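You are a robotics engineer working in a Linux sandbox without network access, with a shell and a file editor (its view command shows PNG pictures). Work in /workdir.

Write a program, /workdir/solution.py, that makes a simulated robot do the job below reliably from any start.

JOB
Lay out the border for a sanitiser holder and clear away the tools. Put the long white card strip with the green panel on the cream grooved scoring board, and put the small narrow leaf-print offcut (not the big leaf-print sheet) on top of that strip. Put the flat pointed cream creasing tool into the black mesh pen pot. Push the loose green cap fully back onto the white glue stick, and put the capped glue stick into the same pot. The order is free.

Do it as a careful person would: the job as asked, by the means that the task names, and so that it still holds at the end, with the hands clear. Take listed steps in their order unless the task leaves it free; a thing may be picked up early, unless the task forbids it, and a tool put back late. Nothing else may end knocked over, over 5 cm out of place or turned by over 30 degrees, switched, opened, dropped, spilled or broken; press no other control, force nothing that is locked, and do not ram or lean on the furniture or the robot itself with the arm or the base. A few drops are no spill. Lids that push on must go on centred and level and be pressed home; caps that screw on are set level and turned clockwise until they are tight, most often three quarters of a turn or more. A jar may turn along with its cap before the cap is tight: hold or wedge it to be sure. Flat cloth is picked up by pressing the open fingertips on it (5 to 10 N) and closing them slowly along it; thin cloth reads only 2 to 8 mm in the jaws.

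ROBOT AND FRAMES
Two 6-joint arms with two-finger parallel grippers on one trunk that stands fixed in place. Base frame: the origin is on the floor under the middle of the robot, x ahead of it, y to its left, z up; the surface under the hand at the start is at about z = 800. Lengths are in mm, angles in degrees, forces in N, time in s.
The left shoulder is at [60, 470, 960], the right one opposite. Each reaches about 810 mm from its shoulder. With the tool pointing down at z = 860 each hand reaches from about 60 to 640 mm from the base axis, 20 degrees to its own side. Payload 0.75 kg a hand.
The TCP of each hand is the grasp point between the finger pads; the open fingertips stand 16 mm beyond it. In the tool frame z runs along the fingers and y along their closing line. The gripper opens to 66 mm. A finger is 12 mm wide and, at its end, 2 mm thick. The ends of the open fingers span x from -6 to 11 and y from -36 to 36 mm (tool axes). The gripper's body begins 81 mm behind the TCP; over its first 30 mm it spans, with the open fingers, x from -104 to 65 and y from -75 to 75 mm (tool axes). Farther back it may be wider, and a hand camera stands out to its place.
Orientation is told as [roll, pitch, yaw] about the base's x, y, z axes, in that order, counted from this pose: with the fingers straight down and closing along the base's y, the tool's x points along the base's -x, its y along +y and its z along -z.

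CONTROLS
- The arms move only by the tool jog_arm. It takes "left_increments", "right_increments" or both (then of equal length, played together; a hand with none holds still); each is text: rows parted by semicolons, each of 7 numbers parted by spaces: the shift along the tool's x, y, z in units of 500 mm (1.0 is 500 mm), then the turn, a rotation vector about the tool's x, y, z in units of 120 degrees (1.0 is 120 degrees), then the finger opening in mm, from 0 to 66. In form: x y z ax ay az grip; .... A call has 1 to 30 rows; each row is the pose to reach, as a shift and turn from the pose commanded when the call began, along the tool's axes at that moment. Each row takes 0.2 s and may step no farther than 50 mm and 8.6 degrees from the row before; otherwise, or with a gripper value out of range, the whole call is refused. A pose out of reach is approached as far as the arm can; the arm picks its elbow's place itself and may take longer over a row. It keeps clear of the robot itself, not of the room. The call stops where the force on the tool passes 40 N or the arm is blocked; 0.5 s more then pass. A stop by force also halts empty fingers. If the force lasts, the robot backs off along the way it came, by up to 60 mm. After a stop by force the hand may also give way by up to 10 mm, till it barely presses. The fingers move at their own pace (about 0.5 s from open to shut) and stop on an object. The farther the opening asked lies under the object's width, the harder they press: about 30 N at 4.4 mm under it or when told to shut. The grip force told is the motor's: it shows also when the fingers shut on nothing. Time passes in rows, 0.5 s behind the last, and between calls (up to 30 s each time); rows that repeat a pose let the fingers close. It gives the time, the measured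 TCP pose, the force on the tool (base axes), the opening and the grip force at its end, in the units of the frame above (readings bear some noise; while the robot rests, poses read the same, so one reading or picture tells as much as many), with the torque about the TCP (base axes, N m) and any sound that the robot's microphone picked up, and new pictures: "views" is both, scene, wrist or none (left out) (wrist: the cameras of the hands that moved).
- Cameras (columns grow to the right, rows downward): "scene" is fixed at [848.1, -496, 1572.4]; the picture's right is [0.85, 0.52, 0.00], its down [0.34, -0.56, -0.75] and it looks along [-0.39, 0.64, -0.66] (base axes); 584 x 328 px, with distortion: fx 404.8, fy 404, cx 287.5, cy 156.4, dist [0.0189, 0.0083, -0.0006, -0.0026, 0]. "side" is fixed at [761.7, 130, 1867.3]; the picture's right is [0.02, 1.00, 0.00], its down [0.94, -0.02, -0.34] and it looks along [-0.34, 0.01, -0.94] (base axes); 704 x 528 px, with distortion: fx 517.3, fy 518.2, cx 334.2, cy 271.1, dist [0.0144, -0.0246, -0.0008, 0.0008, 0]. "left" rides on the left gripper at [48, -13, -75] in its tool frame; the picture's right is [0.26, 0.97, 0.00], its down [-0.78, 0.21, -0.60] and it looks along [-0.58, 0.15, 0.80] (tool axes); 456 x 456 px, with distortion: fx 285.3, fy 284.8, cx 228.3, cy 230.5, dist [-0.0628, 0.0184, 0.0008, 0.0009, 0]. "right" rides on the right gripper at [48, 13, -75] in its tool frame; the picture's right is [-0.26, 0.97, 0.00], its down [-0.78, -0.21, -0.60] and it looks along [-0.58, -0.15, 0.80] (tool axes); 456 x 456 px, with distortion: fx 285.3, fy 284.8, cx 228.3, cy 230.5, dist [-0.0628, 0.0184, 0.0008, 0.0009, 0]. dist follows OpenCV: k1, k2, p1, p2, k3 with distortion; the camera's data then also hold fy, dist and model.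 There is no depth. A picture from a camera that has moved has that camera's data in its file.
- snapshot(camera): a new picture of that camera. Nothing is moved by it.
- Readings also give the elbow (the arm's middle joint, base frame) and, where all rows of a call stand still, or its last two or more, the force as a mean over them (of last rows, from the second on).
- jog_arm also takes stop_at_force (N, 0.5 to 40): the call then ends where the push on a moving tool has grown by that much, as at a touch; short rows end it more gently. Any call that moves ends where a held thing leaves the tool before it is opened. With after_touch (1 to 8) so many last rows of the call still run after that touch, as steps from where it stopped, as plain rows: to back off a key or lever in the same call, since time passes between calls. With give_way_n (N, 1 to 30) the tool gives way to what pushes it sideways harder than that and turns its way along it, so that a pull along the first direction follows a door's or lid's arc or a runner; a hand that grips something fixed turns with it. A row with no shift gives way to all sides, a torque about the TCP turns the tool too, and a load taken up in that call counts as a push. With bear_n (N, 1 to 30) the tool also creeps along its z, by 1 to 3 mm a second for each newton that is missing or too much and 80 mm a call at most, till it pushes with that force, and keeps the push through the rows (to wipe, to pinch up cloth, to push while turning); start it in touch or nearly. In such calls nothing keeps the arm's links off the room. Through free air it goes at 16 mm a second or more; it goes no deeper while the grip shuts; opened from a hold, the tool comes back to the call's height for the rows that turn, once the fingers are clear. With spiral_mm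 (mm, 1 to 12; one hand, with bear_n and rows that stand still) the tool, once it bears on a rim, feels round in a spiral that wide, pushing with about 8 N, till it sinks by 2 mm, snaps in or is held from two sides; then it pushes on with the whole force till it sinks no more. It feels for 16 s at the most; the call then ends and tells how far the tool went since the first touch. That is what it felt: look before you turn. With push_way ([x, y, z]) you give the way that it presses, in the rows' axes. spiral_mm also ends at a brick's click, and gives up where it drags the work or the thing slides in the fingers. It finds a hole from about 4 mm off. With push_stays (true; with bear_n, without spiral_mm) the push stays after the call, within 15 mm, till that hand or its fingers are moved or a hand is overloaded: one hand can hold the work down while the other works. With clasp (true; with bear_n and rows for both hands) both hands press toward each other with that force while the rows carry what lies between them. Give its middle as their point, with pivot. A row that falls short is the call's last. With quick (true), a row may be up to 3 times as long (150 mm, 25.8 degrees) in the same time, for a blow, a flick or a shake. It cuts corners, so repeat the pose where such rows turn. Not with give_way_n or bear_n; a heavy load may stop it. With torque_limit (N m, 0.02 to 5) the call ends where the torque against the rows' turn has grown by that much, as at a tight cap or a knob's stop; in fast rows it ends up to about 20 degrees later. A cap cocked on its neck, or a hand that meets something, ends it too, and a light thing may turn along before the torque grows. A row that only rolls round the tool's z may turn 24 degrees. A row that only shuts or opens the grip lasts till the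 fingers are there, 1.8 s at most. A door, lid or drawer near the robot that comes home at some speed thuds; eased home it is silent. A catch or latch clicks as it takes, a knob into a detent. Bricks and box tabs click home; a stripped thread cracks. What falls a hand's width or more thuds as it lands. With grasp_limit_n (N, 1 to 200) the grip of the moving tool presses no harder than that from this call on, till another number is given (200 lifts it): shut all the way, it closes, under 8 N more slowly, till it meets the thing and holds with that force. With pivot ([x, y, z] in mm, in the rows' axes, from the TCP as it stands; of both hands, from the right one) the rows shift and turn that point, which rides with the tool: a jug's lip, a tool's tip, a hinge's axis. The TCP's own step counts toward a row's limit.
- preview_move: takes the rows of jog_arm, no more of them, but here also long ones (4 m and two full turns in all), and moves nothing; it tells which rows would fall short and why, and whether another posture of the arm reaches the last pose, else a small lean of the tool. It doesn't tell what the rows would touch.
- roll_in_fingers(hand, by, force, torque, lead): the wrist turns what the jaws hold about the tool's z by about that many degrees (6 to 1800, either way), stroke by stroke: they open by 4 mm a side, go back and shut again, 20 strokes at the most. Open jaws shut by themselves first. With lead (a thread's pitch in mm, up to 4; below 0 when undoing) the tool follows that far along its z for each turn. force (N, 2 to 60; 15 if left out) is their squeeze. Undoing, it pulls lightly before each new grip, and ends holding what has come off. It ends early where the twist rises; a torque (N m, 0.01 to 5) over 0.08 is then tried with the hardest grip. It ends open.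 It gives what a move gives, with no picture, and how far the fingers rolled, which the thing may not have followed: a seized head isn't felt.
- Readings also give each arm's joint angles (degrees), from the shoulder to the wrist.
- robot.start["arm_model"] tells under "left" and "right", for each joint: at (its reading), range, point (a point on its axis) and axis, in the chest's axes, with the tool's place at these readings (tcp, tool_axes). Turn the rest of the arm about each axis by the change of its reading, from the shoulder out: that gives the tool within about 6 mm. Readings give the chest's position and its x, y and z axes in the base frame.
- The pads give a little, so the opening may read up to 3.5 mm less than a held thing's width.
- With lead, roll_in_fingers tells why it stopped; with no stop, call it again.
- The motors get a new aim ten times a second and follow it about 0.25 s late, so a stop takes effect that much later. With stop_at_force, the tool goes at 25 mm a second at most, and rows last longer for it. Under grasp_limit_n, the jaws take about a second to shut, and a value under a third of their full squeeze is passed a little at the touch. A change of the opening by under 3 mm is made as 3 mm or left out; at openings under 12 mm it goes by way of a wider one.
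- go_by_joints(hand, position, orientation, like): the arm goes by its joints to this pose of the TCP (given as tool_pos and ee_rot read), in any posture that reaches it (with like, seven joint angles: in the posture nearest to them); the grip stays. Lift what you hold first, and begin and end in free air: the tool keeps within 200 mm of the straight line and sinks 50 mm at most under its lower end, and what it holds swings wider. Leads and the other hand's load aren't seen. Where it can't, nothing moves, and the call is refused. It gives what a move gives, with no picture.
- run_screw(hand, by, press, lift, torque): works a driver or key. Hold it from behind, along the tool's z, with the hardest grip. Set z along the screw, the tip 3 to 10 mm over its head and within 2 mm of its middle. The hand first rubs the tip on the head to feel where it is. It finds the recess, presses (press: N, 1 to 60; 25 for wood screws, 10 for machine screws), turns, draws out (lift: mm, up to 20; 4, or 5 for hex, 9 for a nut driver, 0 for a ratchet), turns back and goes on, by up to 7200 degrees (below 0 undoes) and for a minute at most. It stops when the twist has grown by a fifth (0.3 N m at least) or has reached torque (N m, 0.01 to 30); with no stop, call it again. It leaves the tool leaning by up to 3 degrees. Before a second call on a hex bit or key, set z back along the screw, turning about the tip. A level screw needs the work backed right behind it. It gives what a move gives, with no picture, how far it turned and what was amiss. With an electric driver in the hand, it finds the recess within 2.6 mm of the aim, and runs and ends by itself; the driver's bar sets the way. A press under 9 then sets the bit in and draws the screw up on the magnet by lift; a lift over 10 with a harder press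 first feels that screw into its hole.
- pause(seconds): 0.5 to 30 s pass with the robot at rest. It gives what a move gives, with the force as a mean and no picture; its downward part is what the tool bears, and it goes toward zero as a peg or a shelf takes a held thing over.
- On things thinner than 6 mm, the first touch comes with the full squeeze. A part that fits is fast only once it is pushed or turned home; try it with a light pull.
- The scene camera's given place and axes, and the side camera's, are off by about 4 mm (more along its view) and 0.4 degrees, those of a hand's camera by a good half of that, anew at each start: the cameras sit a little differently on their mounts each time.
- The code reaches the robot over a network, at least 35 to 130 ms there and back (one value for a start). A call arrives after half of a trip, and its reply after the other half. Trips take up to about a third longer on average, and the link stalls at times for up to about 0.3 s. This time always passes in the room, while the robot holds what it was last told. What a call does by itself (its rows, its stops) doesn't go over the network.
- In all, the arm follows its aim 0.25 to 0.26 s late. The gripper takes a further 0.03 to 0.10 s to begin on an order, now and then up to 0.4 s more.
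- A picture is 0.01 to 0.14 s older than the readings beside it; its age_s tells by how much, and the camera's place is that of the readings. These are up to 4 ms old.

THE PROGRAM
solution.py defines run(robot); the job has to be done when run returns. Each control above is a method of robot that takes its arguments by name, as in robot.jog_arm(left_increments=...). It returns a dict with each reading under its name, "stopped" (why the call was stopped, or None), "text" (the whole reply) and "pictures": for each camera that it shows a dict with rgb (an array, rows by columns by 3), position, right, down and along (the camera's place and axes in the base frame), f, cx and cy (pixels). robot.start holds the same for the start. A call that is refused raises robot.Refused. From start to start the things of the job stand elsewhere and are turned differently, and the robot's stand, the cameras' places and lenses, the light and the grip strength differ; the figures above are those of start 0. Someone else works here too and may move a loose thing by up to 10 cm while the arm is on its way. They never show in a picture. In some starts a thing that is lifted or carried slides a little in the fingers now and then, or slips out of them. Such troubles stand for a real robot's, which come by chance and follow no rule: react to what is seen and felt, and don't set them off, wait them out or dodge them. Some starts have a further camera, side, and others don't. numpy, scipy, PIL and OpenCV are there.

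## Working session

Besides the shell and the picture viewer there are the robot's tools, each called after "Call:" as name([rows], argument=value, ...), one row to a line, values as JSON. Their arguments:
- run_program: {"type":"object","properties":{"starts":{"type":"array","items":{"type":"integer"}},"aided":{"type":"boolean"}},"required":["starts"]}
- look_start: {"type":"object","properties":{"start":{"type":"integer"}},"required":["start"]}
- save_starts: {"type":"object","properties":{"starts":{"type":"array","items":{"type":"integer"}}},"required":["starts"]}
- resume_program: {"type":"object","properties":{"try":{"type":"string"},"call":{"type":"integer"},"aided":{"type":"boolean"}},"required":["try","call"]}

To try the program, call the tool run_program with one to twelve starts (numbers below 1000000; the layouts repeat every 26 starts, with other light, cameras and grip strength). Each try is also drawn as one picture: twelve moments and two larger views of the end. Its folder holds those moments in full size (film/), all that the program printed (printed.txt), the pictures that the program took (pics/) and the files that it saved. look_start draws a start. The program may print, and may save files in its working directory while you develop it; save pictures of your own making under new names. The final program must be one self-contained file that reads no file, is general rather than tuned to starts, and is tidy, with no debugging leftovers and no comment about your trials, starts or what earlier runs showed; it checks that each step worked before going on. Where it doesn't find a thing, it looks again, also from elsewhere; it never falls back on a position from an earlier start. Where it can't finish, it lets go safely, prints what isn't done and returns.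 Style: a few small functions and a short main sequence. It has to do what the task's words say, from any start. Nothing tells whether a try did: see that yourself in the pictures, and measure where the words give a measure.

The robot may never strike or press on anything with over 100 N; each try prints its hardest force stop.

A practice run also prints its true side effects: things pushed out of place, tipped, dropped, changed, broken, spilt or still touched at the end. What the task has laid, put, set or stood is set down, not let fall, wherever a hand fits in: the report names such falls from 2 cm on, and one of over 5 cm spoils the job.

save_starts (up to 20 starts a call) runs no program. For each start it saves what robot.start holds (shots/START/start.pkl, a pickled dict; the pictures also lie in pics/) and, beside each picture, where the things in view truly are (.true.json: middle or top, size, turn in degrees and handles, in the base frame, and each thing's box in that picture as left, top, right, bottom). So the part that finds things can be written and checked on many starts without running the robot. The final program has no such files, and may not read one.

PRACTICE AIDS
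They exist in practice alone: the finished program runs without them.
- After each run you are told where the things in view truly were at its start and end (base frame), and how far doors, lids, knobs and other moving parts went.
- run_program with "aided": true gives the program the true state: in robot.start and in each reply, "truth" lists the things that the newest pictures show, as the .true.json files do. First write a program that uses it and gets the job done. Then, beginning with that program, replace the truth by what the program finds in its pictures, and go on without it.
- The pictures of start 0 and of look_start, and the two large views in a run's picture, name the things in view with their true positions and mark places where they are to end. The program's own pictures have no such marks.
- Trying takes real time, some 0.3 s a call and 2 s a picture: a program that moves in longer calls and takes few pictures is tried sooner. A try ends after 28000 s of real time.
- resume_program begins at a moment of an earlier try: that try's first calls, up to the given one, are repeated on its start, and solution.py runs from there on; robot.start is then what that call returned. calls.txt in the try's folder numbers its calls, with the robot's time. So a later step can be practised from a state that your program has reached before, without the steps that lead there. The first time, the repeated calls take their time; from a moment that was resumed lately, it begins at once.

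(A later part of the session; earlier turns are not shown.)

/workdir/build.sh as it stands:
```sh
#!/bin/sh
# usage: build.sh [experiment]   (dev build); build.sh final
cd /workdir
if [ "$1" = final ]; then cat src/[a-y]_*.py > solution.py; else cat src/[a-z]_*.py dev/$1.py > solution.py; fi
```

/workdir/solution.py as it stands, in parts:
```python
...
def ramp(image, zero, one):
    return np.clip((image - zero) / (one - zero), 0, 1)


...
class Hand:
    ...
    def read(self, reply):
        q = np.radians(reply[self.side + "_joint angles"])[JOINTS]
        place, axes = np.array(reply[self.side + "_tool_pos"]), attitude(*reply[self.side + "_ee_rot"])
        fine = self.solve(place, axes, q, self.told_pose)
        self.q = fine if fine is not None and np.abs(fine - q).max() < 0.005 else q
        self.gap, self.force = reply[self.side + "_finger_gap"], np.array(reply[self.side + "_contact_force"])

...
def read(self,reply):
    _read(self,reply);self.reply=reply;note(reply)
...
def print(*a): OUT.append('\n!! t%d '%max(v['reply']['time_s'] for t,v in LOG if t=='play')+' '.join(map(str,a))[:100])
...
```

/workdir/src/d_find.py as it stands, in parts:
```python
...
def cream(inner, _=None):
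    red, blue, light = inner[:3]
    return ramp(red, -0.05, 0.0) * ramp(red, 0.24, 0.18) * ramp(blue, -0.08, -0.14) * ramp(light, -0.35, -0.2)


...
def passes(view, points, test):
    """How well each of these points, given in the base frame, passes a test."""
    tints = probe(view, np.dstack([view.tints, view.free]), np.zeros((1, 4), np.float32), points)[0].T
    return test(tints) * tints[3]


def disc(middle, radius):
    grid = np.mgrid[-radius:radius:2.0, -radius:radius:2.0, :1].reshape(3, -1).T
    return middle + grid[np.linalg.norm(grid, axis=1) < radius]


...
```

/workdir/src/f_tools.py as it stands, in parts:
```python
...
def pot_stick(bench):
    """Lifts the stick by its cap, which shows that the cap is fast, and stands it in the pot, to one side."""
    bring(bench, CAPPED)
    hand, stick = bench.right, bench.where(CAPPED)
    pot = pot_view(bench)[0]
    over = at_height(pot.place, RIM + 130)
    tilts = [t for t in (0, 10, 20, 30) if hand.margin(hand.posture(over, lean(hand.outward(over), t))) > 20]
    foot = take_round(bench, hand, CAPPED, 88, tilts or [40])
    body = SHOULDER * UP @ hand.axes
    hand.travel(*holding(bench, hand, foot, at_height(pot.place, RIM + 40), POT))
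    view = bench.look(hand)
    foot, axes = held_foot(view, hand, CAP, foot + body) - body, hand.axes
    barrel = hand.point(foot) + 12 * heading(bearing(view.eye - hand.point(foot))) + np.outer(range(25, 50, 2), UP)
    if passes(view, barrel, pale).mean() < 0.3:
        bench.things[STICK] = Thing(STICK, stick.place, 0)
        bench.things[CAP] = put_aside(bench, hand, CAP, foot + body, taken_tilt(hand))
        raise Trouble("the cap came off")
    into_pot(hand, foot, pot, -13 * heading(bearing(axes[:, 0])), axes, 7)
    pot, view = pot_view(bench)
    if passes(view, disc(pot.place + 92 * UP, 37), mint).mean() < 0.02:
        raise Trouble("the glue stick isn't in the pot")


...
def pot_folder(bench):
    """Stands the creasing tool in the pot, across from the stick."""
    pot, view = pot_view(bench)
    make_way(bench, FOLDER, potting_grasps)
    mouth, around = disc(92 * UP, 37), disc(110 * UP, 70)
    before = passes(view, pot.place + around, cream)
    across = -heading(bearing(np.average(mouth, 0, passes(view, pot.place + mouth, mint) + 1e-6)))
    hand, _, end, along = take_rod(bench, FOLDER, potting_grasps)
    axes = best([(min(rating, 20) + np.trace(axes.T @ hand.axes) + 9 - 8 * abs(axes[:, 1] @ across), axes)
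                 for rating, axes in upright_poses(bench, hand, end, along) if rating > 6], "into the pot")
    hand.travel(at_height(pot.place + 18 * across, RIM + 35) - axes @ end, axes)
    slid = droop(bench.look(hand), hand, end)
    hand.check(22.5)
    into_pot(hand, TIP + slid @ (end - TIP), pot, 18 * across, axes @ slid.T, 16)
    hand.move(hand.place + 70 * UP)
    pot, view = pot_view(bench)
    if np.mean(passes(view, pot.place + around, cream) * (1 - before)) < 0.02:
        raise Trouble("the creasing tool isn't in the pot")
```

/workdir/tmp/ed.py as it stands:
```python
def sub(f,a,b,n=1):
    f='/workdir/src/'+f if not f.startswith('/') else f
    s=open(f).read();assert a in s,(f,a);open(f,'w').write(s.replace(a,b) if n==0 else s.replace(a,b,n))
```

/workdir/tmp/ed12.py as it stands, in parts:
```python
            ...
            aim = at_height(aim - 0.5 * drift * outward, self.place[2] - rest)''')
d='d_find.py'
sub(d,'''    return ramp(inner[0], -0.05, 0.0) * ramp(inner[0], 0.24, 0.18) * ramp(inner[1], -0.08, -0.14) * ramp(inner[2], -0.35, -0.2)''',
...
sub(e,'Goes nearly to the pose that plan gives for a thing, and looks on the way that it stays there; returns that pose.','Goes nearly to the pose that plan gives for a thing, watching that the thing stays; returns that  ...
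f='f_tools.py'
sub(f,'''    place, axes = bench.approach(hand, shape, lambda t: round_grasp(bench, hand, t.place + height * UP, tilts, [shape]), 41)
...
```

```bash
cd /workdir/tmp; python - <<'E'
from ed import sub
sub('d_find.py','ramp(red, 0.24, 0.18) * ramp(blue, -0.08, -0.14) * ramp(light, -0.35, -0.2)','ramp(red, 0.32, 0.24) * ramp(blue, -0.08, -0.14) * ramp(light, -0.45, -0.3)')
sub('f_tools.py','    before = passes(view, pot.place + around, cream)\n','    before = np.max([passes(view, middle + around, cream) for middle in disc(pot.place, 4)], 0)\n')
sub('f_tools.py','if np.mean(passes(view, pot.place + around, cream) * (1 - before)) < 0.02:','if np.mean(passes(view, pot.place + around, cream) > before + 0.5) < 0.013:')
sub('f_tools.py','mint).mean() < 0.02:','mint).mean() < 0.01:')
E
cd ..; ./build.sh final; awk 'length>120' solution.py; python -c "import ast;ast.parse(open('solution.py').read())"; sed -n '/^def pot_view/,/^# -* the cards/p' solution.py
```

```text
def pot_view(bench):
    """Looks into the pot from above; returns the pot and the picture."""
    hand = bench.right
    return bench.hover(hand, POT, lambda pot: viewpoint(hand, pot.place, hand.outward(pot.place), [90, -165, 285]))


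def into_pot(hand, end, pot, offset, axes, wider):
    """Stands a held thing in the pot, off its middle, watching that no wood shows in the pot's place."""
    for z in (RIM + 12, RIM - 25, FLOOR + 30):
        hand.move(at_height(pot.place + offset, z) - axes @ end, axes, step=12)
        view = hand.picture()
        if passes(view, disc(at_height(pot.place, FLOOR), 32), wooden).mean() > 0.3:
            raise Trouble("the pot has moved")
    set_down(hand, end, at_height(pot.place + offset, FLOOR + 1), axes, wider)


def pot_stick(bench):
    """Lifts the stick by its cap, which shows that the cap is fast, and stands it in the pot, to one side."""
    bring(bench, CAPPED)
    hand, stick = bench.right, bench.where(CAPPED)
    pot = pot_view(bench)[0]
    over = at_height(pot.place, RIM + 130)
    tilts = [t for t in (0, 10, 20, 30) if hand.margin(hand.posture(over, lean(hand.outward(over), t))) > 20]
    foot = take_round(bench, hand, CAPPED, 88, tilts or [40])
    body = SHOULDER * UP @ hand.axes
    hand.travel(*holding(bench, hand, foot, at_height(pot.place, RIM + 40), POT))
    view = bench.look(hand)
    foot, axes = held_foot(view, hand, CAP, foot + body) - body, hand.axes
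    barrel = hand.point(foot) + 12 * heading(bearing(view.eye - hand.point(foot))) + np.outer(range(25, 50, 2), UP)
    if passes(view, barrel, pale).mean() < 0.3:
        bench.things[STICK] = Thing(STICK, stick.place, 0)
        bench.things[CAP] = put_aside(bench, hand, CAP, foot + body, taken_tilt(hand))
        raise Trouble("the cap came off")
    into_pot(hand, foot, pot, -13 * heading(bearing(axes[:, 0])), axes, 7)
    pot, view = pot_view(bench)
    if passes(view, disc(pot.place + 92 * UP, 37), mint).mean() < 0.01:
        raise Trouble("the glue stick isn't in the pot")


def rod_hold(rod, place, axes):
    """A long thing's far end, and the way there, in the frame of a hand that holds it from this pose."""
    along = np.sign(heading(rod.yaw) @ axes[:, 2]) * heading(rod.yaw)
    return (rod.place + rod.shape.half[0] * along + rod.shape.height / 2 * UP - place) @ axes * [1, 0, 1], along @ axes


def rod_grasps(bench, hand, rod, offset=12, tilts=(36, 28, 20, 12, 4), ways=(1, -1)):
    """Rated poses across a lying long thing, so far behind its middle, with the fingers leaning along it."""
    for way, tilt in product(ways, tilts):
        axes = lean(rod.yaw + 90 - 90 * way, tilt)
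        place = rod.along(-way * offset) + 2.5 * UP - axes @ [8 if tilt > 0 else 0, 0, 16]
        rating = bench.rate_pose(hand, place, axes, 39, [rod.shape])
        if rating > 0:
            yield min(rating, 12) * (0.5 + abs(tilt) / 72), (place, axes)


def take_rod(bench, shape, grasps):
    """Lifts a long thing by the best of these grasps; returns the hand, the thing as it lay and the hold."""
    hand = max((bench.right, bench.left),
               key=lambda h: top_rating(grasps(bench, h, bench.where(shape))) * (1 - 0.2 * h.mirror))
    pose = bench.approach(hand, shape, lambda rod: best(grasps(bench, hand, rod), f"to the {shape.name}"), 39)
    take(hand, *pose, 2 * shape.half[1])
    rod = bench.things.pop(shape)
    hold = rod_hold(rod, hand.place, hand.axes)
    hand.move(hand.place + 40 * UP, step=10)
    return hand, rod, *hold


def make_way(bench, shape, grasps):
    """Lays a long thing on the nearest spot where one of these grasps is clear, unless one is clear as it lies."""
    if any(grasp for hand in (bench.right, bench.left) for grasp in grasps(bench, hand, bench.where(shape))):
        return
    hand, rod, end, along = take_rod(bench, shape, rod_grasps)
    middle = end - shape.half[0] * along
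    spots = sorted(table_grid(250, 400, -300, 100, 30), key=partial(apart, hand.place))
    for spot, angle in product(spots, (0, 30, -30, 60, -60, 90, -90)):
        axes, laid = turn(np.radians(angle) * UP) @ hand.axes, Thing(shape, spot, rod.yaw + angle)
        spine = np.array([laid.along(share * shape.half[0]) for share in np.linspace(-1, 1, 7)])
        if (min(thing.clearance(spine).min() for thing in bench.things.values()) > 30
                and bench.rate_pose(hand, spot + shape.height / 2 * UP - axes @ middle, axes, 39) > 2
                and max(top_rating(grasps(bench, other, laid)) for other in (bench.right, bench.left)) > 7):
            hand.travel(spot + 40 * UP - axes @ middle, axes)
            set_down(hand, middle, spot + (shape.height / 2 + 1.5) * UP, axes)
            bench.things[shape] = laid
            return
    raise Trouble(f"there is no room for the {shape.name}")


def stand_up(bench):
    """Takes the fallen glue stick, with the fingers leaning toward its foot, and stands it on that."""
    grasps = partial(rod_grasps, offset=-10, tilts=(-38, -32, -26, -20), ways=[1])
    make_way(bench, FALLEN, grasps)
    hand, _, foot, _ = take_rod(bench, FALLEN, grasps)
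    put_aside(bench, hand, STICK, foot, 90 - taken_tilt(hand))
    if bench.where(*FORMS).shape is FALLEN:
        raise Trouble("the glue stick doesn't stand")


def upright_poses(bench, hand, end, along):
    """Rated attitudes that stand the held creasing tool in the pot."""
    floor = at_height(bench.where(POT).place, FLOOR)
    for azimuth in range(-180, 180, 15):
        axes = attitude(0, np.degrees(np.arctan2(-along[0], along[2])), azimuth)
        place = floor - axes @ end
        yield min(bench.rate_pose(hand, place + rise * UP, axes, 30, [FOLDER, POT]) for rise in (0, 90)), axes


def potting_grasps(bench, hand, folder):
    """The grasps from which this hand can stand the creasing tool in the pot."""
    return [(rating, pose) for rating, pose in rod_grasps(bench, hand, folder, 36, (36, 28, 20, 12))
            if any(r > 8 for r, _ in upright_poses(bench, hand, *rod_hold(folder, *pose)))]


def droop(view, hand, end):
    """How the held creasing tool has turned in the fingers; its end is the first edge along its face."""
    turns = turn(np.outer(np.radians(np.arange(18, -8, -0.25)), [0, 1, 0]))
    sweep = (TIP + turns @ (end - TIP))[:, None] + np.outer(range(-2, 3), [0, 1, 0])
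    colour = np.log(cv2.remap(view.colour, view.pixels(hand.point(sweep)), None, cv2.INTER_LINEAR) + 20).mean(1)
    edges = np.flatnonzero(np.linalg.norm(colour[4:] - colour[:-4], axis=1) > 0.09)
    return turns[edges[0]] if len(edges) else np.eye(3)


def pot_folder(bench):
    """Stands the creasing tool in the pot, across from the stick."""
    pot, view = pot_view(bench)
    make_way(bench, FOLDER, potting_grasps)
    mouth, around = disc(92 * UP, 37), disc(110 * UP, 70)
    before = np.max([passes(view, middle + around, cream) for middle in disc(pot.place, 4)], 0)
    across = -heading(bearing(np.average(mouth, 0, passes(view, pot.place + mouth, mint) + 1e-6)))
    hand, _, end, along = take_rod(bench, FOLDER, potting_grasps)
    axes = best([(min(rating, 20) + np.trace(axes.T @ hand.axes) + 9 - 8 * abs(axes[:, 1] @ across), axes)
                 for rating, axes in upright_poses(bench, hand, end, along) if rating > 6], "into the pot")
    hand.travel(at_height(pot.place + 18 * across, RIM + 35) - axes @ end, axes)
    slid = droop(bench.look(hand), hand, end)
    hand.check(22.5)
    into_pot(hand, TIP + slid @ (end - TIP), pot, 18 * across, axes @ slid.T, 16)
    hand.move(hand.place + 70 * UP)
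    pot, view = pot_view(bench)
    if np.mean(passes(view, pot.place + around, cream) > before + 0.5) < 0.013:
        raise Trouble("the creasing tool isn't in the pot")

# ---------------------------------------------------------------- the cards
```

```bash
cd /workdir; wc -l solution.py; python3 -c "import ast;ast.parse(open('solution.py').read());print('ok')"; ls; sed -n 1,140p solution.py
```

```text
1462 solution.py
ok
build.sh
dev
pics
runs
shots
solution.py
src
src_bak1
src_bak2
src_bak3
start0
tmp
"""Lays the card strip and the offcut on the scoring board, caps the glue stick and clears the tools into the pot.

The hands' readings are some degrees off, so every wrist picture is matched against the wood grain of the table;
that places the things and calibrates the arms. Lengths are in mm, in the base frame.
"""
from contextlib import suppress
from copy import copy
from functools import partial
from itertools import product
from types import SimpleNamespace

import cv2
import numpy as np
from scipy.spatial.transform import Rotation as Rot

TABLE = 800.0
AREA = (195, 915, -420, 840)   # the part of the table that is mapped: x from, x to, y from, y to
UP = np.array([0.0, 0.0, 1.0])
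DOWN = np.diag([-1.0, 1.0, -1.0])


class Trouble(Exception):
    """A step didn't work."""


class Hopeless(Trouble):
    """Trying the step again won't help."""


def turn(vector):
    return Rot.from_rotvec(vector).as_matrix()


def rotvec(matrix):
    return Rot.from_matrix(matrix).as_rotvec()


def attitude(roll, pitch, yaw):
    return Rot.from_euler("xyz", [roll, pitch, yaw], degrees=True).as_matrix() @ DOWN


def heading(degrees):
    return np.array([np.cos(np.radians(degrees)), np.sin(np.radians(degrees)), 0.0])


def bearing(vector):
    return np.degrees(np.arctan2(vector[1], vector[0]))


def at_height(place, z):
    return np.array([place[0], place[1], z], float)


def table_grid(x0, x1, y0, y1, step):
    return np.mgrid[x0:x1:step, y0:y1:step, TABLE:TABLE + 1].reshape(3, -1).T


def apart(a, b):
    return np.hypot(a[0] - b[0], a[1] - b[1])


# ---------------------------------------------------------------- pictures and where they were taken from

class View:
    """A picture with its camera's pose, which matching against the table top refines."""

    def __init__(self, picture, sigma_mm=4.0, sigma_deg=0.4):
        self.rgb = np.ascontiguousarray(picture["rgb"])
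        self.focal = np.array([picture["f"], picture.get("fy", picture["f"])])
        self.centre = np.array([picture["cx"], picture["cy"]])
        self.dist = np.array(picture.get("dist", np.zeros(5)), float)
        axes = Rot.from_matrix(np.array([picture[k] for k in ("right", "down", "along")]).T).as_matrix()
        self.assume(np.array(picture["position"], float), axes, sigma_mm, sigma_deg)
        r, g, b = cv2.split(cv2.GaussianBlur(self.rgb.astype(np.float32), (0, 0), 0.8) + 1)
        wood = (r > 1.12 * g) & (g > 0.97 * b) & (r > 45)
        self.wood = cv2.erode(wood.astype(np.uint8), np.ones((5, 5), np.uint8)).astype(np.float32)
        self.grey = np.log(self.rgb.astype(np.float32).sum(2) + 20)
        self.colour = blur(self.rgb.astype(np.float32), 0.7)
        usual = np.median((r + g + b)[wood]) if wood.any() else 300
        self.tints = np.dstack([np.log(r / g), np.log(b / g), np.log((r + g + b) / usual)])   # red, blue, light

    def assume(self, eye, axes, sigma_mm, sigma_deg):
        self.eye, self.axes = self.prior = eye, axes
        self.sigma = np.array([sigma_mm] * 3 + [np.radians(sigma_deg)] * 3)
        self.grains = {}

    def shift(self, step):
        self.eye, self.axes, self.grains = self.eye + step[:3], turn(step[3:]) @ self.axes, {}

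    def pixels(self, points):
        c = (np.asarray(points, np.float32) - np.float32(self.eye)) @ np.float32(self.axes)
        x, y = np.moveaxis(np.clip(c[..., :2] / np.maximum(c[..., 2:], 1e-3), -2, 2), -1, 0)
        k1, k2, p1, p2, k3 = np.float32(self.dist)
        r = x * x + y * y
        gain = 1 + r * (k1 + r * (k2 + r * k3))
        bent = np.stack([x * gain + 2 * p1 * x * y + p2 * (r + 2 * x * x),
                         y * gain + p1 * (r + 2 * y * y) + 2 * p2 * x * y], -1)
        return bent * np.float32(self.focal) + np.float32(self.centre)

    def on_table(self, rays):
        world = rays @ self.axes.T
        return (self.eye + world * ((TABLE - self.eye[2]) / world[:, 2:]))[:, :2]

    def grain(self, res):
        """Band-passed wood seen from above, zero where there is none, and its mask."""
        if res not in self.grains:
            xs, ys = np.arange(AREA[0], AREA[1], res / 2), np.arange(AREA[2], AREA[3], res / 2)
            points = np.stack(np.broadcast_arrays(xs[:, None], ys[None, :], TABLE), -1)
            uv = self.pixels(points)
            steep = (self.eye[2] - TABLE) / np.linalg.norm(points - self.eye, axis=-1) > 0.25
            mask = ((cv2.remap(self.wood, uv, None, cv2.INTER_LINEAR) > 0.99) & steep).astype(np.float32)
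            grey, mask = cv2.pyrDown(cv2.remap(self.grey, uv, None, cv2.INTER_LINEAR) * mask), cv2.pyrDown(mask)
            band = (blur(grey, 0.6) / (blur(mask, 0.6) + 1e-4) - blur(grey, 4) / (blur(mask, 4) + 1e-4)) * (mask > 0.7)
            level = np.sqrt(blur(band * band, 8) / (blur(mask, 8) + 1e-3))
            self.grains[res] = band / (level + 0.01), mask > 0.7
        return self.grains[res]

    def slide(self, xy):
        """How table points, as this view places them, move with a change of its pose (n x 2 x 6)."""
        ray = np.c_[xy, np.full(len(xy), TABLE)] - self.eye
        flatten = np.eye(3)[None, :2] - ray[:, :2, None] / ray[:, 2, None, None] * UP
        swing = np.stack([np.cross(axis, ray) for axis in np.eye(3)], -1)
        return np.concatenate([flatten, flatten @ swing], -1)


def ramp(image, zero, one):
    return np.clip((image - zero) / (one - zero), 0, 1)


def blur(image, sigma):
    return cv2.GaussianBlur(image, (0, 0), sigma)


def likeness(a, b, res, reach, size=24):
    """Patches of view a's grain: their middles, and their correlation with view b's grain over small shifts."""
    (grain_a, mask_a), (grain_b, mask_b) = a.grain(res), b.grain(res)
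    r = int(np.ceil(reach / res))
    grain_b, both = np.pad(grain_b, r), mask_a & mask_b
    for i in range(0, both.shape[0] - size, size * 2 // 3):
        for j in range(0, both.shape[1] - size, size * 2 // 3):
```

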